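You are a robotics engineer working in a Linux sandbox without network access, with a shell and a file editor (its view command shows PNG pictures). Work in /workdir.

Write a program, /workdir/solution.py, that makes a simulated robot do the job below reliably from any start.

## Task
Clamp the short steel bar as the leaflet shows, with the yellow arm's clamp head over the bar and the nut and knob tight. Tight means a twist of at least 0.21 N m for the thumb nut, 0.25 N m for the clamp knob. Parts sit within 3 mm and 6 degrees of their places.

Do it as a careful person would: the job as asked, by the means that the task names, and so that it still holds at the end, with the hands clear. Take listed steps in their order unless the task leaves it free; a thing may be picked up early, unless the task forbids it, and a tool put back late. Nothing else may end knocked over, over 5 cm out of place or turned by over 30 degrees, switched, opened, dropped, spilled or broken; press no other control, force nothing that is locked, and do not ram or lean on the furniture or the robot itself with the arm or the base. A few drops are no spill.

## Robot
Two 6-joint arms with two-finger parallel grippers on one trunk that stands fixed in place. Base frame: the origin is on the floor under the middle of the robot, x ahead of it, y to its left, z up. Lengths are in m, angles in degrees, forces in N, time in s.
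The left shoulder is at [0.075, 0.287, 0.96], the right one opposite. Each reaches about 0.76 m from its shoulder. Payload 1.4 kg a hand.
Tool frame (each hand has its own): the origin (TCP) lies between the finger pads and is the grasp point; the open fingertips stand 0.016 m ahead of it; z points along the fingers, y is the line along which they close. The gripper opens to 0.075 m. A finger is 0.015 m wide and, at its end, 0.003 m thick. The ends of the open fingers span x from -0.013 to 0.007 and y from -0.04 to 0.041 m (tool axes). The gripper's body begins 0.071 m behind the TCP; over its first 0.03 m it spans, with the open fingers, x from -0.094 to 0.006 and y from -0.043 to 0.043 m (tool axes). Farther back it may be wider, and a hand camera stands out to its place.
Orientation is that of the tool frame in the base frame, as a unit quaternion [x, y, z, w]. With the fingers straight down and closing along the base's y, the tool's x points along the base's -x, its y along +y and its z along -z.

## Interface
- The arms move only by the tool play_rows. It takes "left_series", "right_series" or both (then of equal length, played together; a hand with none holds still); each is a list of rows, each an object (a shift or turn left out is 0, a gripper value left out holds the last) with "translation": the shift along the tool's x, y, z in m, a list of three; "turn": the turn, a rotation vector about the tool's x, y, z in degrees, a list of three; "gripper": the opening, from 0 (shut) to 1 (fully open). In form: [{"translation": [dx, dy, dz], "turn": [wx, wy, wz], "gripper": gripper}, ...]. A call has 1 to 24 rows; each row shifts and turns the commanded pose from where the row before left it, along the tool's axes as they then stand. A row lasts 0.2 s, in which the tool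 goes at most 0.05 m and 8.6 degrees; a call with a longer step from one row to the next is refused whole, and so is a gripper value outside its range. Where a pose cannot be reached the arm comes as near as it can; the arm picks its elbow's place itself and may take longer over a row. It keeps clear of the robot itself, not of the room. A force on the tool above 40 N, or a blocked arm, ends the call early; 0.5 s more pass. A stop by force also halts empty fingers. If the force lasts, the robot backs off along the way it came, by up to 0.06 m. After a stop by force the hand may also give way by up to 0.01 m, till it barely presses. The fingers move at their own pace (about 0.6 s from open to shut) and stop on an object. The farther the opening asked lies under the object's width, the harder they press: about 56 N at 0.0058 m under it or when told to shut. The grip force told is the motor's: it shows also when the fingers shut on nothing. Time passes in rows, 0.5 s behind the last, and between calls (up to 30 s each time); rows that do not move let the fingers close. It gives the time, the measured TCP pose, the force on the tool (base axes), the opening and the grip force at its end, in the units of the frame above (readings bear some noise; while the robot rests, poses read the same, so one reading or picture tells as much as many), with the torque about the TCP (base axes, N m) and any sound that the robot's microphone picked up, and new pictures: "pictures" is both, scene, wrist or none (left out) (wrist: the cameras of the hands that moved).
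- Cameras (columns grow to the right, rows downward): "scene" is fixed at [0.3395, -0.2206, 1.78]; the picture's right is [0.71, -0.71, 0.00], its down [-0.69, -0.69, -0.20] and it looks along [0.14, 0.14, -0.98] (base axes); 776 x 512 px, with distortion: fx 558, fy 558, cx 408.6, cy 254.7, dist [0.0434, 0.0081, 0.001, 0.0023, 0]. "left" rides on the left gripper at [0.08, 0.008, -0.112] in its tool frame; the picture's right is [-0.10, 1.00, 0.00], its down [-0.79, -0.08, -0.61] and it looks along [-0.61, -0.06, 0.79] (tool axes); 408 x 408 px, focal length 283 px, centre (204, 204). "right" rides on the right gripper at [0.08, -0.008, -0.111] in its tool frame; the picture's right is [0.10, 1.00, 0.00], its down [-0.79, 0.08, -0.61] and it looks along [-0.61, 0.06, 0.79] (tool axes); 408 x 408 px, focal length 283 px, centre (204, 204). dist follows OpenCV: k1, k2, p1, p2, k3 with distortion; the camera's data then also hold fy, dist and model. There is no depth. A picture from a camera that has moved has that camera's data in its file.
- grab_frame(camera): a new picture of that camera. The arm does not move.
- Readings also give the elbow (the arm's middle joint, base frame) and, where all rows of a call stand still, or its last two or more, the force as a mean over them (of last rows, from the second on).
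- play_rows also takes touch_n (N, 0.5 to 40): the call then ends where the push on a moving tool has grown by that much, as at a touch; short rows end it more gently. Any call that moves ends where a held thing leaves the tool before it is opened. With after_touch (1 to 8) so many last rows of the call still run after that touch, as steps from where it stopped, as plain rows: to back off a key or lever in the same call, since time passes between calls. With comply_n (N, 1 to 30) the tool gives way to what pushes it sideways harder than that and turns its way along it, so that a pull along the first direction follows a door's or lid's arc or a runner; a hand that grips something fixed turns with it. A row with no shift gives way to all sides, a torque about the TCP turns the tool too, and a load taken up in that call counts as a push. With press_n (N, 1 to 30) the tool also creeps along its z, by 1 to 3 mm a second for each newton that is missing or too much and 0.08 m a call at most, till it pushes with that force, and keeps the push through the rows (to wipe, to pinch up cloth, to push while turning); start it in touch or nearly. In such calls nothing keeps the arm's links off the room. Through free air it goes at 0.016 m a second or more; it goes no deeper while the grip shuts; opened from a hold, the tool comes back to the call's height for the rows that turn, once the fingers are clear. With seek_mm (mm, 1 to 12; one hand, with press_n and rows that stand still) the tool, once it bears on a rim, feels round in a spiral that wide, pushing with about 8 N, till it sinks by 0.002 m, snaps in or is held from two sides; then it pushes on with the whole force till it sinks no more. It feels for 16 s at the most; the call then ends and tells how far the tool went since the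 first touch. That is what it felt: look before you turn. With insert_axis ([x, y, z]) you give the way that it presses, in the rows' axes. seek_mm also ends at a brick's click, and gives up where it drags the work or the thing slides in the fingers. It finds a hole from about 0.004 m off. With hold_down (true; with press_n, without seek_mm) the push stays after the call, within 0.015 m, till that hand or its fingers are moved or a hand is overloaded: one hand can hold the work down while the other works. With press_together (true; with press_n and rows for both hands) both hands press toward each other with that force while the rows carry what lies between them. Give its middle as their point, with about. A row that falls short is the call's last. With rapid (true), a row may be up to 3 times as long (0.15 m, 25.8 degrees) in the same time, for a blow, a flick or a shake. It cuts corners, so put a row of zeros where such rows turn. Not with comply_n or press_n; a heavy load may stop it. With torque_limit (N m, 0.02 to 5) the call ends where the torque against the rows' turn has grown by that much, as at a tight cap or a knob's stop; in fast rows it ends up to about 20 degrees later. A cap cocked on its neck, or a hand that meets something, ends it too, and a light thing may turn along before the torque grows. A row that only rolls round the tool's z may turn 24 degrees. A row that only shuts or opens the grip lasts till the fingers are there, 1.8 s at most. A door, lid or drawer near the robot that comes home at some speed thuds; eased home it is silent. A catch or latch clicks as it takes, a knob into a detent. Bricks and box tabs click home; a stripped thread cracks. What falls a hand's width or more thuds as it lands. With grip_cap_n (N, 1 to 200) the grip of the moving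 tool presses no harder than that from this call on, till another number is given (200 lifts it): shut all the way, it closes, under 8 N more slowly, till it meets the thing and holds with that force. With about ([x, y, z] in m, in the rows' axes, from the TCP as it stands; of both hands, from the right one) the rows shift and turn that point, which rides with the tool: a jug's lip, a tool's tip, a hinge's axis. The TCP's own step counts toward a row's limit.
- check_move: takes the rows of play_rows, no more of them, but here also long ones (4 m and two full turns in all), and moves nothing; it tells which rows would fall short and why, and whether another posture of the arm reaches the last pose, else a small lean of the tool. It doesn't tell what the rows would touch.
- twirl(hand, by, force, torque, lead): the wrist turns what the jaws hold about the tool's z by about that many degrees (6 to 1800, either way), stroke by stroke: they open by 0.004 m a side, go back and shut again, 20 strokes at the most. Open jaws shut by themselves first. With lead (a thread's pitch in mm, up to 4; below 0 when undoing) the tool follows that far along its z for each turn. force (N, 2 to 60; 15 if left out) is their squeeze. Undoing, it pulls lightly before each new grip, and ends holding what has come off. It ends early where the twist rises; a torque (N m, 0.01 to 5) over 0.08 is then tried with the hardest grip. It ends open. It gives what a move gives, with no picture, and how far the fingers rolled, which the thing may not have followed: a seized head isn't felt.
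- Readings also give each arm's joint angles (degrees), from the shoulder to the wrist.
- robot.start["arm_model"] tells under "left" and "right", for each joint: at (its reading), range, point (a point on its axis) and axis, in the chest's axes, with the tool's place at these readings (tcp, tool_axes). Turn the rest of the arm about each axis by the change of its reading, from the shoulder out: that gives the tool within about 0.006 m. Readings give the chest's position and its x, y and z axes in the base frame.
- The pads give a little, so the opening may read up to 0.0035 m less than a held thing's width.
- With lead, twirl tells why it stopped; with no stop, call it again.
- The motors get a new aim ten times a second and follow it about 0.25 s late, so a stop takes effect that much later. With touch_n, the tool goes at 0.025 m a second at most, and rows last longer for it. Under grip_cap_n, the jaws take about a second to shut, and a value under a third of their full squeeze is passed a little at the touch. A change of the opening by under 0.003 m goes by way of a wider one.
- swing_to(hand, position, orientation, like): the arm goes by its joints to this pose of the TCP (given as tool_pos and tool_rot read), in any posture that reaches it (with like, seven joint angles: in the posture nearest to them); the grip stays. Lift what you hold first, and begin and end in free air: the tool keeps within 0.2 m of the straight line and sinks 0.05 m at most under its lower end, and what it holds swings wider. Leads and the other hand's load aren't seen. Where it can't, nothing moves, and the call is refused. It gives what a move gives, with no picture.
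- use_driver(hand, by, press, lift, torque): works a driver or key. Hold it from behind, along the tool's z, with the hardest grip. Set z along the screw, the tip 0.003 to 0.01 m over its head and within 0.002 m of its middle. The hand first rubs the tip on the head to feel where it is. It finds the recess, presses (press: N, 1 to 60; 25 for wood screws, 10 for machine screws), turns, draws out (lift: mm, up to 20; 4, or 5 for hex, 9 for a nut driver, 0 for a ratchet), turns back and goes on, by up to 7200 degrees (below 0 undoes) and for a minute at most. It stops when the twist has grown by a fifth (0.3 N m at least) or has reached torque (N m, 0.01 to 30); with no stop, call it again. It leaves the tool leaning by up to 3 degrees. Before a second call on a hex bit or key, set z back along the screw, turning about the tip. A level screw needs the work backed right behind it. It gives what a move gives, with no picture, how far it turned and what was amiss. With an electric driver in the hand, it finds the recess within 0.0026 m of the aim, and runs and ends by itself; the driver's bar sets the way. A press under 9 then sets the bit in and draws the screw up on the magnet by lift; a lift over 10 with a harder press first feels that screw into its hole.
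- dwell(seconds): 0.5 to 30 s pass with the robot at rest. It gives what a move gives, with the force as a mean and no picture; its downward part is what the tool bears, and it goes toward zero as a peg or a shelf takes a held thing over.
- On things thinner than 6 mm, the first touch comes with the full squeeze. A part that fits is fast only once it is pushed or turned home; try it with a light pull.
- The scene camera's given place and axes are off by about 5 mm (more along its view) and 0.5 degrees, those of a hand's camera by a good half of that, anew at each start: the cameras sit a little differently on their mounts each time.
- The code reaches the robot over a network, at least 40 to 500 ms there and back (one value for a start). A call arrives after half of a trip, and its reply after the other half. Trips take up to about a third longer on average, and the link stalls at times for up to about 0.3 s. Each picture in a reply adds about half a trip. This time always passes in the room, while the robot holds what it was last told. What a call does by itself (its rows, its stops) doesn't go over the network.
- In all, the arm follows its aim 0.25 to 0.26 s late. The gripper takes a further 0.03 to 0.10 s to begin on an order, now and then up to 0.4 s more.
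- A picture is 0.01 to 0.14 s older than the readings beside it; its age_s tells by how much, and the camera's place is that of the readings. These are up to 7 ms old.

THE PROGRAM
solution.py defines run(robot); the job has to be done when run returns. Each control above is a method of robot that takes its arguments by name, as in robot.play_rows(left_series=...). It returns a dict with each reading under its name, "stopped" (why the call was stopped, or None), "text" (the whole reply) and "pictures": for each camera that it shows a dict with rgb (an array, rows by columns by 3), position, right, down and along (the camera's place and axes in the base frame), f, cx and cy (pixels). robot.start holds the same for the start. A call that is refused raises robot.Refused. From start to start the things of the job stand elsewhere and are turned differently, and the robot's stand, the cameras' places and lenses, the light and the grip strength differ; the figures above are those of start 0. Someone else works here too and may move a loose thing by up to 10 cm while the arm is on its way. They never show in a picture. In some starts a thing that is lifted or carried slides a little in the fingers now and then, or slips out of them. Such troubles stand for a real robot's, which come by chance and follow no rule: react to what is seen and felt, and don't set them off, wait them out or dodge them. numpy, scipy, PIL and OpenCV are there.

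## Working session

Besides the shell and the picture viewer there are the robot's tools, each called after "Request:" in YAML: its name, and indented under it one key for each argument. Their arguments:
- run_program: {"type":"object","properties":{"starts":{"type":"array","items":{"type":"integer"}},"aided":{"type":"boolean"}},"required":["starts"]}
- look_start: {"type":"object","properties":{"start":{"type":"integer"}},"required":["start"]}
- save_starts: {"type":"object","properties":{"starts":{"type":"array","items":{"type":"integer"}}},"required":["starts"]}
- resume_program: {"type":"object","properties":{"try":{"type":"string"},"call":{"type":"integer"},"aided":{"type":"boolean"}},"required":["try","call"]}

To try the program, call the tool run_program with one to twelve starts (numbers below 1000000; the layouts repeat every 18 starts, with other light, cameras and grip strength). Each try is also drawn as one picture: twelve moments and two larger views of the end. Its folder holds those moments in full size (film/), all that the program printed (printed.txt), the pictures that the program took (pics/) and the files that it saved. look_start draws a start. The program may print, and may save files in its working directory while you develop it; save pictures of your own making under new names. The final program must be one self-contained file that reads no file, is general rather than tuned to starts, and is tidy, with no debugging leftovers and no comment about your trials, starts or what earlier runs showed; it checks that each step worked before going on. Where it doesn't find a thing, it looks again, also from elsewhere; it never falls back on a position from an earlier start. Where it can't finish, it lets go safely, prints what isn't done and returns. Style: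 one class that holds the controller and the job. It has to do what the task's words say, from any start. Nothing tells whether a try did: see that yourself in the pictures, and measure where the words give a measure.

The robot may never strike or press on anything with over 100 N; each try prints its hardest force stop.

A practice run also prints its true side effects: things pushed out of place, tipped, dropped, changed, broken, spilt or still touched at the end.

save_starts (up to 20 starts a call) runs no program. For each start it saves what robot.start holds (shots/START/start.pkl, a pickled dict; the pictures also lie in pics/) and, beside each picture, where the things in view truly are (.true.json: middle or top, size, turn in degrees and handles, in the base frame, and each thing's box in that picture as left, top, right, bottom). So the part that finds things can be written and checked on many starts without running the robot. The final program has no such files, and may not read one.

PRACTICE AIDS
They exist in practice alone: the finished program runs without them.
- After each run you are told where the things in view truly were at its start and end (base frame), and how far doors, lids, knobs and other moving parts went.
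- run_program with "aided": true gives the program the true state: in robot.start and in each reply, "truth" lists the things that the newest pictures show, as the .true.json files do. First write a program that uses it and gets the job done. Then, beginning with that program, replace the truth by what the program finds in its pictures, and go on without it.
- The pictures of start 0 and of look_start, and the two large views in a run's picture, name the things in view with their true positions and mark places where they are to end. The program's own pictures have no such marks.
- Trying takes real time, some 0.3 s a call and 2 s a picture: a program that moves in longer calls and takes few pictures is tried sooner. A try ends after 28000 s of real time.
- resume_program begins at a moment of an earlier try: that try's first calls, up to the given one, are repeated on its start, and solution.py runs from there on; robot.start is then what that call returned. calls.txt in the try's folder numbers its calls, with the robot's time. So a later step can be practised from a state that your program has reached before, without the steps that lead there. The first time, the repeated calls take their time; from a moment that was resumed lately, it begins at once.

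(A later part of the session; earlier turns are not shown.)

```bash
cd /workdir; sed -n 1,520p src/e_job.py
```

```text
# ---------------------------------------------------------------- the controller and the job

BENCH_HEIGHT = 740
HOVER = 45
FIRST_STROKE = 80
RAKE = 65
# Where to try a close fit next: along the line of sight, which is the least certain, and across it.
HOPS = [(0, 0), (-1.4, 0), (1.4, 0), (0, 1), (0, -1), (-2.8, 0), (2.8, 0), (-1.4, -1), (1.4, 1), (-4.2, 0), (4.2, 0)]
TIGHT = 0.58  # N m as the wrist reads it, the friction of its own joints included
# What an arm's readings may be off by: joint zeros, sag, backlash, its base, its camera's mount, and the rest.
ARM_DOUBT = [[1.6] * 6, [0, 0.25, 0.25, 0.25, 0.15, 0], [0.06] + [0.04] * 5, [0.4] * 3 + [3] * 3,
             [0.25] * 3 + [2, 2, 3.2], [0.15] * 3 + [0.7] * 3]
BACKLASH = np.array([-0.14, -0.04, 0, -0.03, -0.07, -0.03])
EXACT = spread(0.02, 0.05)


class Trouble(Exception):
    """A step that did not work out."""


class Dropped(Trouble):
    """A part has left the fingers."""


class Stuck(Trouble):
    """A part that is still in the fingers does not go where it belongs."""


class BarClamp:
    def __init__(self, robot):
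        self.robot = robot
        self.fixture = shift(z=BENCH_HEIGHT)
        self.errors = np.zeros((13, 6))
        self.doubt = np.diag(np.ravel([[0.1, 0.1, 10, 60, 60, 15]] + 2 * ARM_DOUBT) ** 2 + 1e-8)
        self.hands = [self.new_hand("left", 1, 1), self.new_hand("right", -1, 7)]
        self.take(robot.start)
        self.frame = []
        self.carriage = None
        self.station = PARKED
        kinds = part_kinds()
        self.parts = [Record(name=name, kind=kinds[name], pose=None, last=None, seated=False, astray=False)
                      for name in ["vee block", *kinds]]

    def new_hand(self, name, side, row):
        start = self.robot.start
        points = 1000 * (np.array(start["arm_model"][name]["point"]) + start["chest position"])
        shoulder, tool = shift(*points[0, :2], points[1, 2]), self.told_tool(start, name)
        angles = angles_for(inv(shoulder) @ tool)
        return Record(name=name, side=side, row=row, shoulder=shoulder, angles=angles, aim=angles, lash=np.zeros(6),
                      mount=inv(tool) @ view_of(start["pictures"][name]).told, view=None, held=None, parked=False,
                      placed=False, shunned=[], push=np.zeros(6))

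    def part(self, name):
        return next(p for p in self.parts if p.name == name)

    def other(self, hand):
        return self.hands[hand is self.hands[0]]

    # ------------------------------------------------------------ where the hands truly are

    @staticmethod
    def told_tool(reply, name):
        return pose(Rotation.from_quat(reply[name + "_tool_rot"]).as_matrix(), 1000 * np.array(reply[name + "_tool_pos"]))

    def take(self, reply):
        """Takes in a reply; what was learnt of an arm's passing error fades as the arm moves."""
        self.reply = reply
        for hand in self.hands:
            picture = reply["pictures"].get(hand.name)
            hand.view = picture and view_of(picture)
            tool = hand.view.told @ inv(hand.mount) if picture else self.told_tool(reply, hand.name)
            angles = angles_for(inv(hand.shoulder) @ tool)
            moved, hand.angles = angles - hand.angles, angles
            hand.lash = np.clip(hand.lash + moved / 0.15, -1, 1)
            hand.opening = 1000 * reply[hand.name + "_width"]
            keep, passing = np.exp(-norm(moved) / 30 - 0.03 * (norm(moved) > 0.2)), 6 * (hand.row + 5) + np.arange(6)
            self.errors[hand.row + 5] *= keep
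            self.doubt[passing] *= keep
            self.doubt[:, passing] *= keep
            self.doubt[passing, passing] += (1 - keep ** 2) * np.square(ARM_DOUBT[5])
        return reply

    def base(self):
        return inv(twisted(self.fixture, self.errors[0]))

    def shoulder(self, hand):
        return self.base() @ twisted(hand.shoulder, self.errors[hand.row + 3])

    def misreading(self, hand, angles):
        zeros, sag, lash = self.errors[hand.row:hand.row + 3]
        return zeros + sag * leverage(frames(angles), 2 * Z) + (lash + BACKLASH) * hand.lash

    def tool(self, hand, angles=None):
        """The true pose of a hand's tool in the fixture's frame."""
        angles = hand.angles if angles is None else angles
        return twisted(self.shoulder(hand) @ frames(angles + self.misreading(hand, angles))[-1], self.errors[hand.row + 5])

    def mount(self, hand):
        return twisted(hand.mount, self.errors[hand.row + 4])

    def camera(self, hand):
        return self.tool(hand) @ self.mount(hand)

    def angles(self, hand, tool):
        """The readings at which the tool truly has this pose."""
        true = angles_for(inv(self.shoulder(hand)) @ twisted(tool, -self.errors[hand.row + 5]))
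        return np.clip(true - self.misreading(hand, true), *RANGES.T)

    def sensitivity(self, hand, where):
        """How a body's pose, as the hand's camera sees it, changes with each of the errors."""
        back, chain, H = inv(where), frames(hand.angles), np.zeros((13, 6, 6))
        shoulder, tool, camera = (-adjoint(back @ T) for T in (self.shoulder(hand), self.tool(hand), self.camera(hand)))
        joints = tool @ jacobian(chain)
        H[0] = adjoint(back)
        H[hand.row:hand.row + 6] = joints, joints * leverage(chain, 2 * Z), joints * hand.lash, shoulder, camera, tool
        return np.hstack(H)

    def learn(self, hand, found, where, leeway=EXACT):
        """A Kalman step from a fitted body that is known to stand at `where`, give or take `leeway`."""
        before, hand.placed = self.errors.copy(), True
        for _ in range(2):
            H = self.sensitivity(hand, where)
            gain = self.doubt @ H.T @ found.info @ inv(np.eye(6) + (H @ self.doubt @ H.T + leeway) @ found.info)
            miss = twist_between(inv(self.camera(hand)) @ where, found.pose) + H @ (self.errors - before).ravel()
            self.errors = before + (gain @ miss).reshape(before.shape)
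        self.doubt = self.doubt - gain @ H @ self.doubt
        self.doubt = (self.doubt + self.doubt.T) / 2

    # ------------------------------------------------------------ seeing

    def bodies(self, but=None):
        """All that stands on the bench, as (solids, pose) pairs."""
        every = [(self.frame, np.eye(4))] + [(p.kind.solids, p.pose) for p in self.parts if p.pose is not None]
        every += [(CARRIAGE, self.carriage)] if self.carriage is not None else []
        return [(solids, T) for solids, T in every if but is None or solids is not but[0] or T is not but[1]]

    def own_bodies(self, hand, load=True):
        """The hand and its load, in its camera's axes."""
        own = [(finger_solids(hand.opening, "hand", 0.8) + PALM, inv(self.mount(hand)))]
        return own + ([(hand.held.part.kind.solids, hand.held.seen)] if hand.held and load else [])

    def surroundings(self, hand, but=None, load=True):
        back, bodies = inv(self.camera(hand)), self.bodies(but) + [(TRUNK, self.base())]
        return [(solids, back @ T) for solids, T in bodies] + self.own_bodies(hand, load)

    def view(self, hand):
        if hand.view is None:
            self.take({**self.reply, "pictures": self.robot.grab_frame(camera=hand.name)["pictures"]})
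        return hand.view

    def masks(self, hand):
        view = self.view(hand)
        if not hasattr(view, "masks"):
            hidden = silhouette(view, self.own_bodies(hand), 3)
            view.masks = {name: mask & ~hidden for name, mask in colour_masks(view).items()} | {"any": ~hidden}
        return view.masks

    def sight(self, hand, solids, where, leeway, search=0, instead=None):
        """Fits a body that stands near `where` to the hand's picture."""
        view, H, camera = self.view(hand), self.sensitivity(hand, where), self.camera(hand)
        others = self.surroundings(hand, instead or (solids, where))
        return fit(view, solids, inv(camera) @ where, H @ self.doubt @ H.T + leeway, others, camera[2, :3], search)

    def sight_fingers(self, hand):
        """Learns how the camera sits on its mount from where the fingers show."""
        rows = 6 * (hand.row + 4) + np.arange(6)
        mount = self.mount(hand)
        H = -adjoint(mount) @ np.eye(self.errors.size)[rows]
        doubt = H @ self.doubt @ H.T + spread(0.2, 0.7)
        shield = [([box((-100, 14), (-90, 90), (-105, -52), "hand", 200)], inv(mount))]
        found = fit(self.view(hand), finger_solids(hand.opening, "finger"), inv(mount), doubt, shield,
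                    self.camera(hand)[2, :3], 3)
        if found and found.share > 0.15:
            gain = self.doubt @ H.T @ found.info @ inv(np.eye(6) + doubt @ found.info)
            self.errors += (gain @ twist_between(inv(mount), found.pose)).reshape(-1, 6)
            self.doubt = self.doubt - gain @ H @ self.doubt

    def sight_fixture(self, hand):
        """Puts the hand's place right by the fixture, if enough of that is in view."""
        where = np.eye(4)
        for search in (0, 5):
            view, H, camera = self.view(hand), self.sensitivity(hand, where), self.camera(hand)
            found = fit(view, self.frame, inv(camera), H @ self.doubt @ H.T + spread(0.1, 0.5),
                        self.surroundings(hand)[1:], camera[2, :3], search)
            if found is None or found.edge.weight.sum() < 50:
                return False
            if found.share > (0.33 if search else 0.45) and found.matched > 30:
                self.learn(hand, found, where)
                return True
        return False

    def find_fixture(self):
        solids = FIXTURE + carriage_solids(PARKED)
        for hand in self.hands:
            self.sight_fingers(hand)
        turns = [(hand, None) for hand in self.hands] + [(hand, swing * hand.side) for swing in (-30, 5, -55, 35)
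                                                         for hand in self.hands]
        for hand, swing in turns:
            if swing is not None:
                self.travel(hand, self.tool(hand, np.array([swing, 5, 62, 93, 0, 0])), opening=75, least=280)
            view, camera = self.view(hand), self.camera(hand)
            score, guess = guess_fixture(view, self.masks(hand), camera)
            found = score > 12 and fit(view, solids, inv(camera) @ guess, spread(3, (10, 10, 14), shift(-60, 60, 70)),
                                       self.own_bodies(hand), camera[2, :3], 6)
            if found and found.share > 0.42 and found.matched > 120:
                where = camera @ found.pose
                self.fixture = self.fixture @ pose(Z * heading(where[:3, 0]), (*where[:2, 3], 0))
                self.frame = solids
                return self.learn(hand, found, np.eye(4))
        raise Trouble("the fixture was not found")

    def loosely(self, part, where):
        """Whether a part may lie askew, as one that has fallen among the plate's ribs and screws."""
        return part.astray and self.floor(carry(where, part.kind.middle)) > 0

    def leeway(self, part, where, turn, move):
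        """How far a part that lies on a level face may be off."""
        spin = 0.01 if part.kind.round and abs(where[2, 2]) > 0.9 else turn
        tilt, rise = (3, 1.5) if self.loosely(part, where) else (0.3, 0.3)
        return spread((tilt, tilt, spin), (move, move, rise), pose(where[:3, :3].T, part.kind.middle))

    def levelled(self, hand, part, where, found):
        """The pose `where`, slid and turned on its level to where a fit has found the part."""
        seen, middle = self.camera(hand) @ found.pose, part.kind.middle
        result = pose(Z * heading((seen @ inv(where))[:3, 0])) @ where
        result[:2, 3] += (carry(seen, middle) - carry(result, middle))[:2]
        return seen if self.loosely(part, where) else result

    def coverage(self, hand, part, seen):
        """Which pixels a part should fill, and the share of them that show its colour."""
        view, masks = self.view(hand), self.masks(hand)
        rows, columns = np.nonzero(silhouette(view, [(part.kind.coloured, seen)]))
        pick = slice(None, None, 1 + len(rows) // 300)
        rays = rays_through(view, np.c_[columns, rows][pick])
        clear = cast([(part.kind.solids, seen)], rays)[0] < cast(self.surroundings(hand, (part.kind.solids, part.pose)), rays)[0]
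        clear &= masks["any"][rows, columns][pick]
        return Record(rows=rows, columns=columns, clear=clear.mean() if len(rows) else 0,
                      share=masks[part.kind.colour][rows, columns][pick][clear].mean() if clear.any() else 0)

    def try_pose(self, hand, part, where, turn, move, search):
        """Fits a part near a pose; gives the fit if both its edges and its colour agree."""
        found = self.sight(hand, part.kind.solids, where, self.leeway(part, where, turn, move), search,
                           (part.kind.solids, part.pose))
        if found is None or found.share < 0.28 * part.kind.contrast or found.matched < 5:
            return None
        found.cover, found.where = self.coverage(hand, part, found.pose), self.levelled(hand, part, where, found)
        found.evidence = (found.merit - 0.15 * part.kind.contrast * found.edge.weight.sum()) * found.cover.share
        return found if part.name == "ram" or found.cover.share > 0.55 and found.cover.clear > 0.25 else None

    def accept(self, hand, part, found):
        self.learn(hand, found, found.where, self.leeway(part, found.where, 20, 20))
        part.pose = self.levelled(hand, part, found.where, found)

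    def track(self, hand, part, move=4, anew=False):
        """Looks whether a part is still where it was, and puts its place right; `anew` weighs other ways to lie too."""
        found = self.try_pose(hand, part, part.pose, 4, move, 3)
        rival = anew and self.spot(hand, part)
        if rival and (not found or rival.evidence > 1.15 * found.evidence):
            found = rival
        if found:
            self.accept(hand, part, found)
        return bool(found)

    @staticmethod
    def lose(part, where):
        part.pose, part.last = None, where[:3, 3] * (1, 1, 0)

    def floor(self, point):
        """The height of the level face under a point."""
        if self.part("end stop").seated and abs(point[0]) < 14 and -126 < point[1] < -62:
            return STOP_TOP
        return PLATE_TOP if -190 < point[0] < 90 and abs(point[1]) < 135 else 0

    def spot(self, hand, part):
        """Searches the hand's picture for a part, in its holder or by patches of its colour; gives the best fit."""
        view, masks, camera, kind = self.view(hand), self.masks(hand), self.camera(hand), part.kind
        holder = self.part("holder").pose
        if part.name in ("index pin", "ram") and holder is not None:
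            for x in (-30, 30):
                seat = holder @ shift(x, 0, 2 if part.name == "index pin" else 0)
                taken = any(p is not part and p.pose is not None and norm(p.pose[:2, 3] - seat[:2, 3]) < 10 for p in self.parts)
                found = not taken and self.try_pose(hand, part, seat, 0, 1.5, 0)
                if found:
                    return found
        if part.name in ("index pin", "ram") and not part.astray:
            return None
        known = self.surroundings(hand, (kind.solids, part.pose))
        seen = masks["any"] & ~silhouette(view, [([s for s in solids if s.colour in (kind.colour, "red", "yellow")], T)
                                                 for solids, T in known], 2)
        mask = masks[kind.colour] & seen
        if kind.colour == "steel":
            mask &= masks["bright"] | ~silhouette(view, known[:1], 4)
        mask = cv2.morphologyEx(mask.astype(np.uint8), cv2.MORPH_OPEN, np.ones((3, 3)))
        _, labels, stats, centres = cv2.connectedComponentsWithStats(mask)
        sides, guesses, fits = np.sort(kind.size), [], []
        for label in 1 + np.argsort(-stats[1:, 4])[:12]:
            for level in (0, PLATE_TOP, STOP_TOP) if part.astray else (0,):
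                point = on_level(view, camera, centres[label:label + 1], level + sides[0] / 2)[0]
                area = stats[label, 4] * (carry(inv(camera), point)[2] / view.f) ** 2
                if (0.3 * sides[0] * sides[1] < area < 2.2 * sides[1] * sides[2] and abs(point[0] + 50) < 510
                        and -260 < point[1] < 300 and self.floor(point) == level):
                    guesses += self.guesses(hand, part, labels == label, seen, point)
        for overlap, where in sorted(guesses, key=lambda g: -g[0])[:12 if part.astray else 3]:
            found = overlap > 0.4 and self.try_pose(hand, part, where, 12, 4, 0)
            if found and found.share / kind.contrast + found.cover.share + overlap > 1.7:
                fits.append(found)
        return max(fits, key=lambda f: f.evidence, default=None)

    def guesses(self, hand, part, patch, seen, point):
        """Ways that a part may lie near a point, each with how well it then covers a patch of the picture."""
        view, camera, kind = self.view(hand), self.camera(hand), part.kind
        centre, guesses = np.argwhere(patch).mean(0)[::-1], []
        rests = [shift(z=CRADLE)] * (part.name == "steel bar") + kind.rests
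        for where in restings(kind, rests if part.astray else rests[:1], np.r_[point[:2], self.floor(point)], 15):
            shape = silhouette(view, [(kind.coloured, inv(camera) @ where)]) & seen
            if shape.any():
                moments = cv2.moments(shape.view(np.uint8))
                ends = np.array([centre, (moments["m10"] / moments["m00"], moments["m01"] / moments["m00"])])
                where[:3, 3] += np.subtract(*on_level(view, camera, ends, point[2]))
                shape = silhouette(view, [(kind.coloured, inv(camera) @ where)]) & seen
                guesses.append(((shape & patch).sum() / (shape | patch).sum(), where))
        return guesses

    def scan(self, hand):
        """Looks over the whole picture: the fixture, loose parts that have been moved, and those still missing."""
        if not self.sight_fixture(hand) and not hand.placed:
            return
        for part in self.parts:
            if part.pose is not None and not part.seated:
                cover = self.coverage(hand, part, inv(self.camera(hand)) @ part.pose)
                if (cover.clear > 0.6 and len(cover.rows) > 150 and cover.share < 0.35 and part.name != "ram"
                        and not self.track(hand, part, 8)):
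                    self.lose(part, part.pose)
        held = [h.held.part for h in self.hands if h.held]
        for part in reversed(self.parts):
            found = part.pose is None and not any(part is p for p in held) and self.spot(hand, part)
            if found:
                self.accept(hand, part, found)

    def look_at(self, point, distance, hands=None, skip=0, scan=True):
        """Brings a camera to where it sees a point from above, clear of the fingers, and scans the picture."""
        ray = pose(Y * -18)[:3, 2]
        options = []
        for hand in hands or self.hands:
            swing = heading(point - self.shoulder(hand)[:3, 3])
            tools = np.array([pose(Z * (swing + turn), point) @ pose(Y * (180 - lean)) @ pose(at=-distance * ray - hand.mount[:3, 3])
                              for turn in range(-60, 61, 20) for lean in range(-20, 60, 10)])
            costs = self.costs(hand, tools, 75, point, margin=25) + 0.5 * hand.parked
            options += [(cost, hand, tool) for cost, tool in zip(costs, tools) if cost < np.inf]
        if options:
            _, hand, tool = sorted(options, key=lambda o: o[0])[min(skip, len(options) - 1)]
            self.travel(hand, tool, opening=75)
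            self.scan(hand) if scan else self.sight_fixture(hand)

    def search(self, part):
        """Looks round the bench till a part is found, first where it was seen last."""
        places = [np.array([x, y, 0]) for y in (0, -110, 120) for x in (-310, 200, -60)]
        if part.last is not None:
            places = [part.last] + sorted(places, key=lambda p: norm(p - part.last))
        for distance, skip in ((300, 0), (340, 3), (250, 8)):
            for place in places:
                if part.pose is not None:
                    return
                self.look_at(place, distance, skip=skip)
            part.astray |= part.pose is None
        if part.pose is None:
            raise Trouble(f"the {part.name} was not found")

    # ------------------------------------------------------------ planning

    def obstacles(self, hand, but=None):
        other = self.other(hand)
        return [(BENCH, np.eye(4))] + self.bodies(but) + [(TRUNK, self.base())] + [(HAND, self.tool(other))] * other.parked

    def gaps(self, hand, tools, opening, but=None, load=None):
        """For each tool pose, how much room the hand and its load have."""
        balls = hand_balls(opening)
        if load is not None:
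            balls = np.vstack([balls, np.c_[load, np.zeros(len(load))]])
        points = carry(tools, balls[:, :3])
        gaps = room(points, self.obstacles(hand, but)) - balls[:, 3]
        if but is not None:
            gaps = np.minimum(gaps, np.where(balls[:, 3] > 20, room(points, [but]) - balls[:, 3], 60))
        behind = (145 + 0.5 * points[..., 2] - points[..., 1]) * 0.9 - balls[:, 3]
        behind = np.where((points[..., 2] < 300) & (np.abs(points[..., 0] + 120) < 360), behind, 60)
        return gaps.min(1), behind.min(1)

    def costs(self, hand, tools, opening, target, but=None, rises=(0,), margin=0):
        """How awkward each tool pose is for work on a target; infinite where it is out of reach or has no room."""
        costs = 4 * (1 + tools[:, 2, 2]) + 3 * tools[:, 2, 1] ** 2
        for rise in rises:
            angles = angles_for(inv(self.shoulder(hand)) @ shift(z=rise) @ tools) - self.errors[hand.row]
            slack = np.minimum(angles - RANGES[:, 0] - (0, 0, 14, 0, 0, 0), RANGES[:, 1] - angles)
            strain = (np.exp(-np.maximum(slack, 0) / (5, 5, 16, 4, 10, 10)) * (2, 2, 4, 1, 2, 1.5)).sum(1)
            costs += np.where(slack.min(1) > 0, (strain + 0.3 * (angles[:, 5] / 90) ** 2) / len(rises), np.inf)
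            able = np.flatnonzero(costs < np.inf)
            if len(able):
                gaps, behind = self.gaps(hand, shift(z=rise) @ tools[able], opening, but)
                costs[able] += np.where(gaps > margin - 0.5, np.exp(-(gaps - margin) / 2.5) * 1.5, np.inf)
                costs[able] += np.maximum(15 + margin - behind, 0) / 10
                body = off_body(hand.shoulder @ frames(angles[able])[-1])
                costs[able] += np.where(body > 2, 6 * np.exp(-body / 7), np.inf)
                sight = np.linspace(target, carry(shift(z=rise) @ tools[able], hand.mount[None, :3, 3])[:, 0], 8)
                costs[able] += 4 * (room(sight, [(TRUNK, self.base())]).min(0) < 12)
        for shunned in hand.shunned:
            apart = (tools - shunned)[:, :3] / (0.5, 0.5, 0.5, 40)
            costs += 6 * np.exp(-(apart ** 2).sum((1, 2)))
        return costs

    def grasps(self, hand, part, where, slack, rises=(0, HOVER)):
        """The cost of each way of holding a part that lies at `where`, for each of the part's turns."""
        kind, tools = part.kind, where @ part.kind.tools
        widths, costs = np.array([[g.width] for g in kind.grips]), np.full(tools.shape[:2], np.inf)
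        for width in np.unique(widths):
            level = (widths == width) & (tools[..., 2, 2] < -0.2) & (np.abs(tools[..., 2, 1]) < 0.3)
            costs[level] = self.costs(hand, tools[level], min(width + slack, 75), carry(where, kind.middle),
                                      (kind.solids, part.pose), rises)
        return costs

    @staticmethod
    def swept(costs, sweep):
        """The mean of costs over a clockwise stroke from each turn on."""
        return np.mean([np.roll(costs, k, 1) for k in range(1 + sweep // 10)], 0)

    def fits_at(self, part, where, margin):
        """Whether a part would lie clear of all else there."""
        others = self.bodies((part.kind.solids, part.pose))
        return room(carry(shift(z=margin + 1) @ where, part.kind.corners), others).min() > margin

    def plan(self, part, goal, sweep, slack):
        """The next move of a part: straight to its goal, or to a place where a better grip can be taken; or None."""
        kind = part.kind
        here = np.array([self.grasps(hand, part, part.pose, slack) for hand in self.hands])
        there = 1.5 * np.array([self.swept(self.grasps(hand, part, goal, 10), sweep) for hand in self.hands])
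        onward, toll = there.min(2), 25 if kind.colour in ("steel", "cherry") and not part.astray else 3
        if here.min() < np.inf and (here.min(2) + onward).min() > onward.min() + toll + 2:
            perches = self.perches(part, toll)
            for _ in range(3):
                for perch in perches:
                    perch.later = (perch.taking.min(2) + onward).min()
                onward = np.min([onward] + [perch.leaving.min(0) + perch.later for perch in perches], 0)
        costs = here.min(2) + onward
        best = np.unravel_index(costs.argmin(), costs.shape)
        if costs[best] == np.inf:
            return None
        move = Record(cost=costs[best], hand=self.hands[best[0]], grip=kind.grips[best[1]], slack=slack,
                      turn=kind.turns[here[best].argmin()], direct=there[best].min() <= onward[best])
        if move.direct:
            move.target = move.rest = goal @ kind.turns[there[best].argmin()]
        else:
            perch = min(perches, key=lambda p: p.leaving.min(0)[best] + p.later)
            like = perch.likes[perch.leaving[:, best[0], best[1]].argmin(), best[1]]
            move.rest = perch.where @ kind.turns[perch.taking[best[0], like].argmin()]
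            tilted = move.rest @ kind.grips[like].tool @ inv(move.grip.tool)
            move.target = shift(z=np.subtract(*(carry(T, kind.corners)[:, 2].min() for T in (move.rest, tilted)))) @ tilted
        return move

    def perches(self, part, toll):
        """Free places to set a part down on its way, with what it costs to take it there and to leave it there.

        It may be let go a little askew, by a hand that leans like one of its neighbouring grips."""
        kind, perches = part.kind, []
        index, skews = np.arange(len(kind.grips)), np.arange(-3, 4)[:, None]
        likes = index - index % len(LEANS) + (index + skews) % len(LEANS)
        for x, y in STAGING:
            for where in restings(kind, kind.rests if part.astray else kind.rests[:1], np.array([x, y, self.floor((x, y))]), 30):
                if self.fits_at(part, where, 12):
                    taking = np.array([self.grasps(hand, part, where, 22) for hand in self.hands])
                    height = np.ptp(carry(where, kind.corners)[:, 2]) / kind.size.min()
                    leaving = 0.5 * taking.min(2)[:, likes].swapaxes(0, 1) + (0.2 * height * skews ** 2)[..., None]
                    perches.append(Record(where=where, taking=taking, likes=likes, leaving=leaving + toll + 0.3 * height ** 2))
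        return perches

    # ------------------------------------------------------------ moving

    def play(self, hand, path, opening=None, picture=False, **options):
        """Sends the arm's aim through a list of joint angles, one to a row."""
        poses = frames([hand.aim, *path])[-1]
        rows = [row for A, B in zip(poses, poses[1:]) for row in rows_between(A, B)] + [{}] * picture
        if opening is not None:
            rows[0]["gripper"] = float(np.clip(opening / 75, 0, 1))
        hand.aim, hand.parked = path[-1], False
        for i in range(0, len(rows), 24):
            self.take(self.robot.play_rows(**{hand.name + "_series": rows[i:i + 24]}, **options,
                                           pictures="wrist" if picture and i + 24 >= len(rows) else "none"))
            if self.reply["stopped"] or "out of reach" in self.reply["text"]:
                self.anchor(hand)
                self.check_grip(hand)
                return False
        return True

    def check_grip(self, hand, seen=True):
        held = hand.held
        if held and (not seen or abs(hand.opening - held.grip.width + 1.5) > 4):
            self.lose(held.part, self.load(hand))
            hand.held, held.part.astray = None, True
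            self.jaws(hand, 75)
            raise Dropped(f"the {held.part.name} slipped out of the fingers")

    def anchor(self, hand):
        """Sets the arm's aim to where the arm is, after a call that has left the aim unknown."""
        T = hand.shoulder @ frames(hand.angles)[-1]
        hand.aim = hand.angles
        with suppress(self.robot.Refused):
            self.take(self.robot.swing_to(hand=hand.name, position=(T[:3, 3] / 1000).tolist(),
                                          orientation=Rotation.from_matrix(T[:3, :3]).as_quat().tolist()))

    def lead(self, hand, angles, force=0 * Z, torque=0 * Z):
        """The aim at which the soft arm, in this posture, carries its load and pushes with a force and a torque."""
        weight, back = hand.held.part.kind.weight if hand.held else 0, self.shoulder(hand)[:3, :3].T
        return angles + SOFTNESS * leverage(frames(angles), back @ (force + weight * Z), back @ torque)

    def glide(self, hand, stops, pace, force=0 * Z, **options):
        """Moves through joint angles at so many mm a row at the most, easing in and out."""
        path = [hand.angles]
        for stop in stops:
            path += list(np.linspace(path[-1], stop, 2 + int(np.abs(stop - path[-1]).max() / 3))[1:])
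        poses = frames(path)[-1]
        steps = np.array([twist_between(A, B) for A, B in zip(poses, poses[1:])])
        way = np.r_[0, np.cumsum(np.maximum(norm(steps[:, 3:], axis=1) / pace, norm(steps[:, :3], axis=1) / 7.5) + 1e-9)]
```

```bash
cd /workdir; sed -n 521,1061p src/e_job.py
```

```text
        count = int(way[-1] + 2) if way[-1] > 1 else 1
        speeds = np.minimum(1, np.minimum(np.arange(count) + 1, count - np.arange(count)) / 2)
        marks = np.r_[0, np.cumsum(speeds) / speeds.sum() * way[-1]]
        path = np.array([np.interp(marks, way, joint) for joint in np.array(path).T]).T
        drag, aims = np.zeros(6), []
        for before, angles in zip(path, path[1:]):
            drag = np.clip(drag + 3 * (angles - before) * FRICTION, -0.85 * FRICTION, 0.85 * FRICTION)
            aims.append(self.lead(hand, angles, force) + drag)
        hand.push = np.zeros(6)
        return self.play(hand, aims, **options)

    def line(self, hand, start, end):
        """Joint angles along a straight way of the tool."""
        twist = twist_between(start, end)
        count = 1 + int(max(norm(twist[3:]) / 20, norm(twist[:3]) / 5))
        return [self.angles(hand, twisted(start, twist * (i + 1) / count)) for i in range(count)]

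    def slide(self, hand, tool, pace=12, **options):
        return self.glide(hand, self.line(hand, self.tool(hand), tool), pace, **options)

    def travel(self, hand, tool, opening=None, least=0, parking=False):
        """Takes a hand up, over all that is in the way, and down to a pose; the other hand makes way first."""
        other = self.other(hand)
        if not other.parked and not parking:
            self.park(other)
        start, width = self.tool(hand), max(hand.opening, opening or 0)
        load = carry(self.mount(hand) @ hand.held.seen, hand.held.part.kind.corners) if hand.held else None
        ways = []
        for height in range(least, 381, 20):
            first, second = (shift(z=max(0, height - T[2, 3])) @ T for T in (start, tool))
            up, down = self.line(hand, start, first), self.line(hand, tool, second)
            across = np.linspace(up[-1], down[-1], 2 + int(np.abs(up[-1] - down[-1]).max() / 3))
            gaps = self.gaps(hand, np.array([self.tool(hand, angles) for angles in across]), width, load=load)
            gap = np.min([*gaps, off_body(hand.shoulder @ frames(across)[-1])])
            ways.append((min(gap, 22), -height, up + down[::-1] + [self.angles(hand, tool)]))
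            if gap >= 22:
                break
        return self.glide(hand, max(ways, key=lambda w: w[:2])[2], 30 if hand.held else 42, opening=opening,
                          picture=not parking)

    def park(self, hand):
        rest = self.tool(hand, np.array([25 * hand.side, -5, 85, 93, 0, 0]))
        self.travel(hand, rest, least=0 if self.frame else 280, parking=True)
        hand.parked = True

    def coax(self, hand, tool, force=0 * Z, **options):
        """One step toward a pose: a faint tremor, and more push for each joint that has stayed stuck."""
        before, target = hand.angles, self.angles(hand, tool)
        miss = target - before
        aim = self.lead(hand, target, force) + np.clip(0.5 * miss, -0.6 * FRICTION, 0.6 * FRICTION) + hand.push
        went = self.play(hand, [aim + 0.4 * FRICTION, aim - 0.3 * FRICTION, aim], **options)
        left = target - hand.angles
        stuck = np.abs(left - miss) < 0.3 * np.abs(miss)
        hand.push = np.clip(hand.push + 0.35 * left + stuck * 0.3 * FRICTION * np.tanh(left / 0.3),
                            -2 * FRICTION, 2 * FRICTION)
        return went

    def settle(self, hand, tool, level=0.7, upright=1.5, tries=8):
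        """Coaxes the sticky joints to a pose, to within so many mm on the level and upright."""
        for attempt in range(tries + 1):
            now = self.tool(hand)
            off = now[:3, 3] - tool[:3, 3]
            if norm(off[:2]) < level and abs(off[2]) < upright and norm(twist_between(now, tool)[:3]) < 1.2:
                return True
            if attempt == tries or not self.coax(hand, tool):
                return False

    def jaws(self, hand, opening, squeeze=200):
        self.take(self.robot.play_rows(**{hand.name + "_series": [{"gripper": float(np.clip(opening / 75, 0, 1))}]},
                                       pictures="none", grip_cap_n=squeeze))

    # ------------------------------------------------------------ picking

    def sight_load(self, hand):
        """Finds how the held part lies in the fingers."""
        self.check_grip(hand)
        held, view = hand.held, self.view(hand)
        pads, others = inv(self.mount(hand) @ held.taken) @ pose(at=PAD), self.surroundings(hand, load=False)
        same, slid = (fit(view, held.part.kind.solids, held.taken, spread(turn, move, pads), others,
                          self.camera(hand)[2, :3], search)
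                      for turn, move, search in (((0.5, 0.8, 0.5), 0.8, 0), ((1, 7, 1), (4, 0.5, 4), 5)))
        if same and slid and slid.merit > 1.25 * same.merit + 3 and slid.share > same.share:
            held.seen = held.taken = slid.pose
        elif same:
            held.seen = same.pose

    def approach(self, hand, part, hold, opening):
        """Brings the tool by sight to a pose in a loose part's frame; False if the part is not where it was."""
        planned = part.pose @ hold
        hand.shunned.append(planned)
        self.travel(hand, shift(z=HOVER) @ planned, opening)
        self.scan(hand)
        for height in (HOVER, 14, 0):
            if height < HOVER:
                self.slide(hand, shift(z=height + 3) @ part.pose @ hold)
                self.settle(hand, shift(z=height) @ part.pose @ hold, 2.5 if height else 1.2, 3 if height else 1.5)
                self.sight_fixture(hand)
            if (part.pose is not None and not self.track(hand, part, *((6, part.astray) if height == HOVER else (2,)))
                    and self.coverage(hand, part, inv(self.camera(hand)) @ part.pose).clear > 0.4):
                self.lose(part, part.pose)
            if part.pose is None or norm(twist_between(part.pose @ hold, planned) / np.repeat((15, 20), 3)) > 1:
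                self.slide(hand, shift(z=HOVER - height) @ self.tool(hand))
                return False
        self.settle(hand, part.pose @ hold, 1.5, 1.5, tries=4)
        return True

    def pick(self, part, move):
        """Takes a part up as planned; False if it is not where it was."""
        hand, pads = move.hand, pose(at=PAD)
        if not self.approach(hand, part, move.turn @ move.grip.tool, min(move.grip.width + move.slack, 75)):
            return False
        self.jaws(hand, 0)
        home = part.pose @ move.turn
        miss = twist_between(self.tool(hand) @ pads, home @ move.grip.tool @ pads) * (0, 1, 0, 1, 0, 1)
        taken = inv(self.mount(hand)) @ twisted(pads, miss) @ inv(move.grip.tool @ pads)
        hand.held, part.pose = Record(part=part, grip=move.grip, home=home, taken=taken, seen=taken), None
        self.slide(hand, shift(z=HOVER) @ self.tool(hand), picture=True)
        self.sight_load(hand)
        return True

    def rake_plan(self, part):
        """The hand, its pose behind the part and the way that suit best for drawing a part out of a bad place."""
        kind, own = part.kind, (part.kind.solids, part.pose)
        corners, middle = carry(part.pose, kind.corners), carry(part.pose, kind.middle)
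        options = []
        for angle in range(0, 360, 20):
            back = pose(Z * angle)[:3, 0]
            if not all(self.fits_at(part, shift(*-back * RAKE * k) @ part.pose, 1 + 5 * k) for k in (0.3, 0.6, 1)):
                continue
            later = min(self.grasps(hand, part, shift(*-back * RAKE) @ part.pose, 22).min() for hand in self.hands)
            spot = np.r_[(middle + back * (((corners - middle) @ back).max() + 10))[:2], corners[:, 2].max() + 3]
            shapes = lattice((-20, 0, 20), range(10, 75, 6), range(-90, 91, 15))
            tools = np.array([pose(Z * (angle + yaw), spot) @ pose(Y * (180 - lean)) @ pose(Z * roll) @ shift(z=-15)
                              for yaw, lean, roll in shapes])
            for hand in self.hands:
                costs = sum(self.costs(hand, shift(*-back * RAKE * k) @ tools, 0, middle, own, (-7, HOVER), 2)
                            for k in (0, 0.5, 1)) / 3 + np.abs(shapes[:, 0]) / 20 + min(later, 50)
                options.append(Record(cost=costs.min(), hand=hand, way=-back * RAKE, tool=tools[costs.argmin()]))
        if min((o.cost for o in options), default=np.inf) == np.inf:
            raise Trouble(f"no hand can take the {part.name} to its place")
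        return min(options, key=lambda o: o.cost)

    def rake(self, part):
        """Hooks the shut fingers over a part's far edge and draws it along the bench."""
        plan = self.rake_plan(part)
        hand = plan.hand
        if self.approach(hand, part, inv(part.pose) @ plan.tool, 0):
            hooked = shift(z=-9) @ self.tool(hand)
            self.slide(hand, hooked, 2, force=-1.5 * Z)
            self.slide(hand, shift(*plan.way) @ hooked, 5, force=-1 * Z)
            self.slide(hand, shift(z=HOVER) @ self.tool(hand))
            self.lose(part, shift(*plan.way) @ part.pose)
            part.astray = True

    # ------------------------------------------------------------ placing

    def load(self, hand):
        """Where the held part is."""
        return self.camera(hand) @ hand.held.seen

    def holding(self, hand, where):
        """The tool's pose that has the held part at `where`."""
        return where @ inv(self.mount(hand) @ hand.held.seen)

    def observe(self, hand):
        self.sight_fixture(hand)
        self.sight_load(hand)

    def poise(self, hand, where, level=0.6):
        """Brings the held part to a pose in free air near by, by sight."""
        off = (where - self.load(hand))[:3, 3]
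        if norm(off) > 3:
            self.slide(hand, self.holding(hand, shift(z=1.5) @ where), 6)
        self.settle(hand, self.holding(hand, where), 1.5, 2)
        self.observe(hand)
        self.settle(hand, self.holding(hand, where), level, 1.5)

    def bring(self, hand, where):
        self.travel(hand, self.holding(hand, where))
        self.observe(hand)

    def height(self, hand, goal):
        return (self.load(hand) - goal)[2, 3]

    def scrub(self, hand, goal, depth, steps, press):
        """Presses the held part down lightly and urges it this way and that; True once it has sunk to a depth."""
        for step in range(steps):
            off = (self.load(hand) - goal)[:3, 3]
            if off[2] < depth:
                return True
            aside = pose(Z * 137.5 * step)[:3, 0] * 0.3 * step
            way = (aside - off) * (1, 1, 0)
            self.coax(hand, self.holding(hand, shift(*aside[:2], off[2] - 1) @ goal),
                      (0.5 + 0.15 * step) * way / max(norm(way), 1) - (press + 0.2 * step) * Z)
        return self.height(hand, goal) < depth

    def hops(self, hand, goal):
        """The goal, and poses beside it where it may truly lie."""
        sight = pose(Z * heading((goal - self.camera(hand))[:3, 3]))
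        return [shift(*carry(sight, (*hop, 0))) @ goal for hop in HOPS]

    def sink(self, hand, goal, mouth):
        """Lowers the held part into a close fit that begins so far above its goal; gives the goal as it was felt."""
        for hop, aim in enumerate(self.hops(hand, goal)):
            if hop:
                self.slide(hand, shift(z=5) @ self.tool(hand), 4)
                self.poise(hand, shift(z=mouth + 3) @ aim)
            self.slide(hand, self.holding(hand, shift(z=mouth - 5) @ aim), 2, force=-0.5 * Z)
            if self.scrub(hand, aim, mouth - 2.4, 6, 2):
                self.bear(hand, shift(*(self.load(hand) - goal)[:2, 3], max(mouth - 7, 0)) @ goal)
                if self.height(hand, goal) < mouth - 2.2:
                    return shift(*(self.load(hand) - goal)[:2, 3]) @ goal
        raise Stuck(f"the {hand.held.part.name} does not go in")

    def bear(self, hand, goal):
        """Takes the held part the last of the way down."""
        self.slide(hand, self.holding(hand, shift(z=-2) @ goal), 3, force=-0.5 * Z)
        for push in (1, 2, 3, 4):
            if self.height(hand, goal) > 1:
                self.coax(hand, self.holding(hand, goal), -push * Z)
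        self.observe(hand)

    def set_down(self, hand, goal):
        self.bring(hand, shift(z=22) @ goal)
        self.poise(hand, shift(z=4) @ goal, 1)
        self.bear(hand, goal)

    def insert(self, hand, goal, mouths):
        """Takes the held part through the mouths of its fits to its goal."""
        self.bring(hand, shift(z=mouths[0] + 22) @ goal)
        self.poise(hand, shift(z=mouths[0] + 3) @ goal)
        for mouth in mouths:
            goal = self.sink(hand, goal, mouth)
        for _ in range(3):
            if self.height(hand, goal) < 2.3:
                return
            self.bear(hand, goal)
        raise Stuck(f"the {hand.held.part.name} does not go home")

    def lay_bar(self, hand, goal):
        """Brings the bar down beside the end stop, then along to it, and into the vees."""
        self.bring(hand, shift(0, 6, 30) @ goal)
        self.poise(hand, shift(0, 6, 4) @ goal, 1)
        self.poise(hand, shift(z=3) @ goal)
        self.bear(hand, goal)

    def put_back(self, hand):
        """Sets the held part down where it was taken from."""
        held = hand.held
        self.slide(hand, shift(z=HOVER) @ self.tool(hand))
        if held.part.name in ("index pin", "ram") and held.home[2, 2] > 0.9 and not held.part.astray:
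            with suppress(Stuck):
                self.insert(hand, held.home, [32 - held.home[2, 3]])
        else:
            self.set_down(hand, held.home)
        self.release(hand)

    def sits(self, hand, part, goal):
        """Whether the hand's picture shows a part at its goal."""
        middle, part.pose = pose(at=part.kind.middle), goal
        found = self.sight(hand, part.kind.solids, goal, spread(3, 2, middle), 3)
        if found is None or found.share < 0.28 * part.kind.contrast:
            return False
        off = twist_between(goal @ middle, self.camera(hand) @ found.pose @ middle)
        return norm(off[:3]) < 4 and norm(off[3:]) < 2.6 and self.coverage(hand, part, found.pose).share > 0.5

    def confirm(self, hand, part, goal):
        """Looks whether a part that has been let go lies at its goal; if that doesn't show, again from elsewhere."""
        for distance in (200, 240):
            if self.sits(hand, part, goal):
                return True
            part.pose = None
            self.look_at(carry(goal, part.kind.middle), distance, [hand], skip=(distance - 200) // 8, scan=False)
        return self.sits(hand, part, goal)

    def release(self, hand):
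        """Eases the arm, opens the fingers and lifts them clear."""
        held, hand.held = hand.held, None
        held.part.pose = self.camera(hand) @ held.seen
        self.let_go(hand, held.grip.width + 18)

    def let_go(self, hand, opening):
        self.play(hand, [hand.angles])
        self.jaws(hand, opening)
        self.slide(hand, shift(z=HOVER) @ self.tool(hand), picture=True)
        self.sight_fixture(hand)

    def reach(self, hand, tool, opening):
        """Brings the open fingers down round a thing that is fast on the fixture."""
        self.travel(hand, shift(z=HOVER) @ tool, opening)
        self.sight_fixture(hand)
        self.slide(hand, shift(z=30) @ tool)
        self.settle(hand, shift(z=28) @ tool, 2.5, 3)
        self.sight_fixture(hand)
        if not self.settle(hand, shift(z=28) @ tool, 4, 6):
            raise Trouble("a hand does not get to where it has to work")
        self.slide(hand, shift(z=2) @ tool, picture=True)

    def gauge(self, hand, solids, where, axis):
        """The pose of a thing that can only have moved along one axis; as it was, if the thing is not made out."""
        self.sight_fixture(hand)
        leeway = spread((0.3, 0.3, 0.01), 0.4 + 1.6 * axis)
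        found = self.sight(hand, solids, where, leeway, 3)
        if not found or found.share < 0.25:
            return where
        self.learn(hand, found, where, leeway)
        return pose(at=axis * (self.camera(hand) @ found.pose - where)[:3, 3]) @ where

    # ------------------------------------------------------------ screwing

    def swung(self, hand, tool):
        """How far the hand has turned clockwise from a pose."""
        return wrapped(-heading((self.tool(hand) @ inv(tool))[:3, 0]) - 90) + 90

    def swing(self, hand, axis, tool, angle, **options):
        """Turns the hand about the upright axis of a pose, till it stands so many degrees clockwise from `tool`."""
        now = self.swung(hand, tool)
        angles = np.linspace(now, angle, 2 + int(abs(angle - now) / 10))[1:]
        return self.glide(hand, [self.angles(hand, about(axis, a) @ tool) for a in angles], 30, **options)

    def start_thread(self, hand, goal):
        """Sets the held nut or knob on the top of its thread and turns it till a light pull no longer lifts it."""
        self.bring(hand, shift(z=30) @ goal)
        for aim in self.hops(hand, goal):
            self.poise(hand, shift(z=4) @ aim)
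            self.scrub(hand, aim, 0.5, 7, 1.5)
            tool = self.holding(hand, shift(z=self.height(hand, aim)) @ aim)
            self.swing(hand, aim, tool, FIRST_STROKE, force=-1.5 * Z)
            before = self.tool(hand)
            self.play(hand, [self.lead(hand, hand.angles, 3.5 * Z)] * 3)
            if (self.tool(hand) - before)[2, 3] < 1.5:
                return self.play(hand, [self.angles(hand, before)])
            self.swing(hand, aim, shift(z=8) @ tool, 0)
        raise Stuck(f"the {hand.held.part.name} does not take on its thread")

    def stroke_plan(self, part, sweeps, care):
        """The hand, its grip and the angle that suit best for turning a part on its thread.

        `care` weighs the torque that the friction of the arm's own joints takes up."""
        options = []
        for hand in self.hands:
            angles = angles_for(inv(self.shoulder(hand)) @ part.pose @ part.kind.tools)
            drag = np.abs(angles - np.roll(angles, 1, 1)) @ (FRICTION / SOFTNESS) / 10
            work = self.grasps(hand, part, part.pose, 20, (0, -8)) + care * drag
            coming = self.grasps(hand, part, part.pose, 20, (HOVER,))
            for sweep in sweeps:
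                costs = self.swept(work, sweep) + 0.3 * coming + 300 / sweep + hand.parked
                best = np.unravel_index(costs.argmin(), costs.shape)
                options.append(Record(cost=costs[best], hand=hand, sweep=sweep, tool=part.kind.tools[best],
                                      opening=part.kind.grips[best[0]].width + 20))
        stroke = min(options, key=lambda o: o.cost)
        if stroke.cost == np.inf:
            raise Trouble(f"no hand can turn the {part.name}")
        return stroke

    def run_down(self, part, stroke, seat):
        """One light stroke; True if the part has met its seat."""
        self.jaws(stroke.hand, 0, squeeze=15)
        free = self.swing(stroke.hand, part.pose, part.pose @ stroke.tool, stroke.sweep, force=-0.5 * Z, torque_limit=0.2)
        return not free and part.pose[2, 3] < seat + 2.5

    def cinch(self, part, stroke, seat):
        """One hard stroke, twisting more and more; True once the wrist has twice felt the full torque on the seat."""
        hand, felt = stroke.hand, 0
        self.jaws(hand, 0)
        tool = self.tool(hand)
        for torque in np.minimum(np.arange(0.5, 3, 0.1), 1.15):
            angle = self.swung(hand, tool)
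            aim = self.lead(hand, self.angles(hand, about(part.pose, angle) @ tool), torque=-torque * Z)
            if angle > stroke.sweep or not self.play(hand, [aim] * 3):
                break
            arm = self.fixture[:3, :3] @ (self.tool(hand) - part.pose)[:3, 3] / 1000
            twist = self.reply[hand.name + "_moment"][2] + np.cross(arm, self.reply[hand.name + "_wrist_force"])[2]
            felt = felt + 1 if twist > TIGHT else 0
            if felt == 2 or twist > 1.5 * TIGHT:
                return part.pose[2, 3] < seat + 2.5
        return False

    def turn_till(self, done, part, stroke, seat, most):
        """Takes a fresh grip for stroke after stroke, of so many degrees in all, till one of them does it."""
        hand = stroke.hand
        self.reach(hand, part.pose @ stroke.tool, stroke.opening)
        for _ in range(most // stroke.sweep):
            part.pose = self.gauge(hand, part.kind.solids, part.pose, Z)
            self.settle(hand, part.pose @ stroke.tool, 2, 1.5, 3)
            if done(part, stroke, seat):
                return self.let_go(hand, stroke.opening)
            self.play(hand, [hand.angles])
            self.jaws(hand, stroke.opening)
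            self.swing(hand, part.pose, part.pose @ stroke.tool, 0, picture=True)
        raise Trouble(f"the {part.name} does not get tight")

    # ------------------------------------------------------------ the job

    def move_part(self, part, move, put, drop):
        """Makes one planned move; True if the part then sits at its goal."""
        hand = move.hand
        if not self.pick(part, move):
            return False
        try:
            (put if move.direct else self.set_down)(hand, move.target)
            self.release(hand)
        except Stuck:
            self.put_back(hand)
            return False
        except Dropped:
            if not move.direct or norm((part.last - move.target[:3, 3])[:2]) > 8:
                raise
        if move.direct and self.confirm(hand, part, shift(z=-drop) @ move.target):
            return True
        part.pose, part.astray = move.rest, True
        if move.direct or not self.track(hand, part):
            self.lose(part, move.rest)
        return False

    def install(self, part, goal, put, drop=0, sweep=0):
        """Fetches a part and puts it at its goal, or lets it drop the last bit.

        Begins again where the part is lost, dropped or badly seated."""
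        goal = shift(z=drop) @ goal
        for hand in self.hands:
            hand.shunned = []
        for _ in range(12):
            self.search(part)
            move = self.plan(part, goal, sweep, 22) or self.plan(part, goal, sweep, 15)
            if move is None:
                self.rake(part)
                continue
            try:
                part.seated = self.move_part(part, move, put, drop)
            except Dropped:
                self.scan(move.hand)
            if part.seated:
                return
        raise Trouble(f"the {part.name} is not in its place")

    def fit_in(self, part, goal, mouths, drop=0):
        self.install(part, goal, partial(self.insert, mouths=np.array(mouths) - drop), drop)

    def screw_on(self, part, top, seat):
        """Starts a part on its thread, runs it down to its seat and tightens it."""
        self.install(part, top, self.start_thread, sweep=FIRST_STROKE)
        self.turn_till(self.run_down, part, self.stroke_plan(part, (40, 60, 90, 120, 150, 160), 0.5), seat, 4000)
        self.turn_till(self.cinch, part, self.stroke_plan(part, (30,), 15), seat, 800)

    def drag_arm(self, hand, tool):
        """Moves the gripped arm along the bridge to its station, with as much force as its friction asks for."""
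        push = 4 * np.sign(-self.carriage[0, 3])
        for _ in range(20):
            way, before = -self.carriage[0, 3], self.tool(hand)
            if abs(way) < 0.4:
                return
            if abs(way) > 25:
                self.slide(hand, shift(-3 * np.sign(way)) @ tool, 8, force=push * X)
            else:
                self.coax(hand, shift(np.clip(way, -5, 5)) @ before, push * X)
            self.carriage = shift((self.tool(hand) - before)[0, 3]) @ self.carriage
            self.carriage = self.gauge(hand, CARRIAGE, self.carriage, X)
            left = -self.carriage[0, 3]
            if left * way < 0:
                push *= -0.7
            elif abs(way - left) < 0.4 * min(abs(way), 5):
                push = np.clip(push + np.sign(left) * (0.5 + 0.15 * min(abs(left), 5)), -15, 15)

    def slide_arm(self):
        """Takes the yellow arm by its beam and slides it between the white marks."""
        tools = np.array([grip(HANDLE, closing, lean, 23).tool for closing in (0, 180) for lean in LEANS])
        for _ in range(4):
            self.frame, costs = FIXTURE, 0
            for x in (0, self.station / 2, self.station):
                self.carriage = shift(x)
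                costs += np.array([self.costs(hand, shift(x) @ tools, 45, HANDLE + x * X, rises=(0, HOVER))
                                   for hand in self.hands])
            side, best = np.unravel_index(costs.argmin(), costs.shape)
            hand = self.hands[side]
            self.reach(hand, self.carriage @ tools[best], 45)
            self.carriage = self.gauge(hand, CARRIAGE, self.carriage, X)
            self.settle(hand, self.carriage @ tools[best], 1.5, 2)
            self.jaws(hand, 0)
            self.drag_arm(hand, tools[best])
            self.let_go(hand, 45)
            self.station, self.carriage = self.gauge(hand, CARRIAGE, self.carriage, X)[0, 3], None
            self.frame = FIXTURE + carriage_solids(self.station)
            if abs(self.station) < 1:
                return
        raise Trouble("the clamp arm is not between its marks")

    def survey(self):
        """Finds the fixture, and lets each hand learn its own place by it."""
        self.find_fixture()
        for hand in self.hands:
            if hand.view is not None:
                self.scan(hand)
        for hand in reversed(self.hands):
            for skip in (0, 4, 8):
                self.look_at(np.array([-50 - 90 * hand.side, 0, 30]), 340, [hand], skip)
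                if hand.placed:
                    break

    def steps(self):
        """The leaflet's steps in their order, each with what it is to bring about."""
        far, near, stop, nut, bar, pin, ram, knob, _ = self.parts
        return [("fixture found", self.survey),
                ("far vee block in its pocket", lambda: self.fit_in(far, shift(0, 38, PLATE_TOP), [4.5])),
                ("near vee block in its pocket", lambda: self.fit_in(near, shift(0, -38, PLATE_TOP), [4.5])),
                ("end stop on its stud and dowel", lambda: self.fit_in(stop, shift(0, -94, PLATE_TOP), [35, 14])),
                ("thumb nut tight", lambda: self.screw_on(nut, shift(0, STUD, 45.4), 38.3)),
                ("bar in the vees at the stop", lambda: self.install(bar, shift(0, -1.5, 30.4), self.lay_bar)),
                ("clamp arm between its marks", self.slide_arm),
                ("index pin in", lambda: self.fit_in(pin, shift(self.station, PIN_HOLE, 86.2), [30, 17.8])),
                ("ram in the clamp head", lambda: self.fit_in(ram, shift(self.station, 0, 55.4), [61.4], drop=7)),
                ("clamp knob tight", lambda: self.screw_on(knob, shift(self.station, 0, 113.6), 106.3))]

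    def stand_clear(self):
        """Sets down what a hand still holds, lets go and takes both hands out of the way."""
        for hand in sorted(self.hands, key=lambda h: h.parked):
            with suppress(Trouble, self.robot.Refused):
                if hand.held:
                    self.put_back(hand)
            with suppress(Trouble, self.robot.Refused):
                if not hand.parked:
                    hand.held = None
                    self.let_go(hand, min(hand.opening + 15, 75))
                    self.park(hand)

    def work(self):
        steps = self.steps()
        try:
            while steps:
                steps[0][1]()
                steps.pop(0)
        except (Trouble, self.robot.Refused) as trouble:
            print(f"Stopped: {trouble}. Not done: {'; '.join(name for name, _ in steps)}.")
        else:
            print("The bar is clamped.")
        finally:
            self.stand_clear()


def run(robot):
    BarClamp(robot).work()
```

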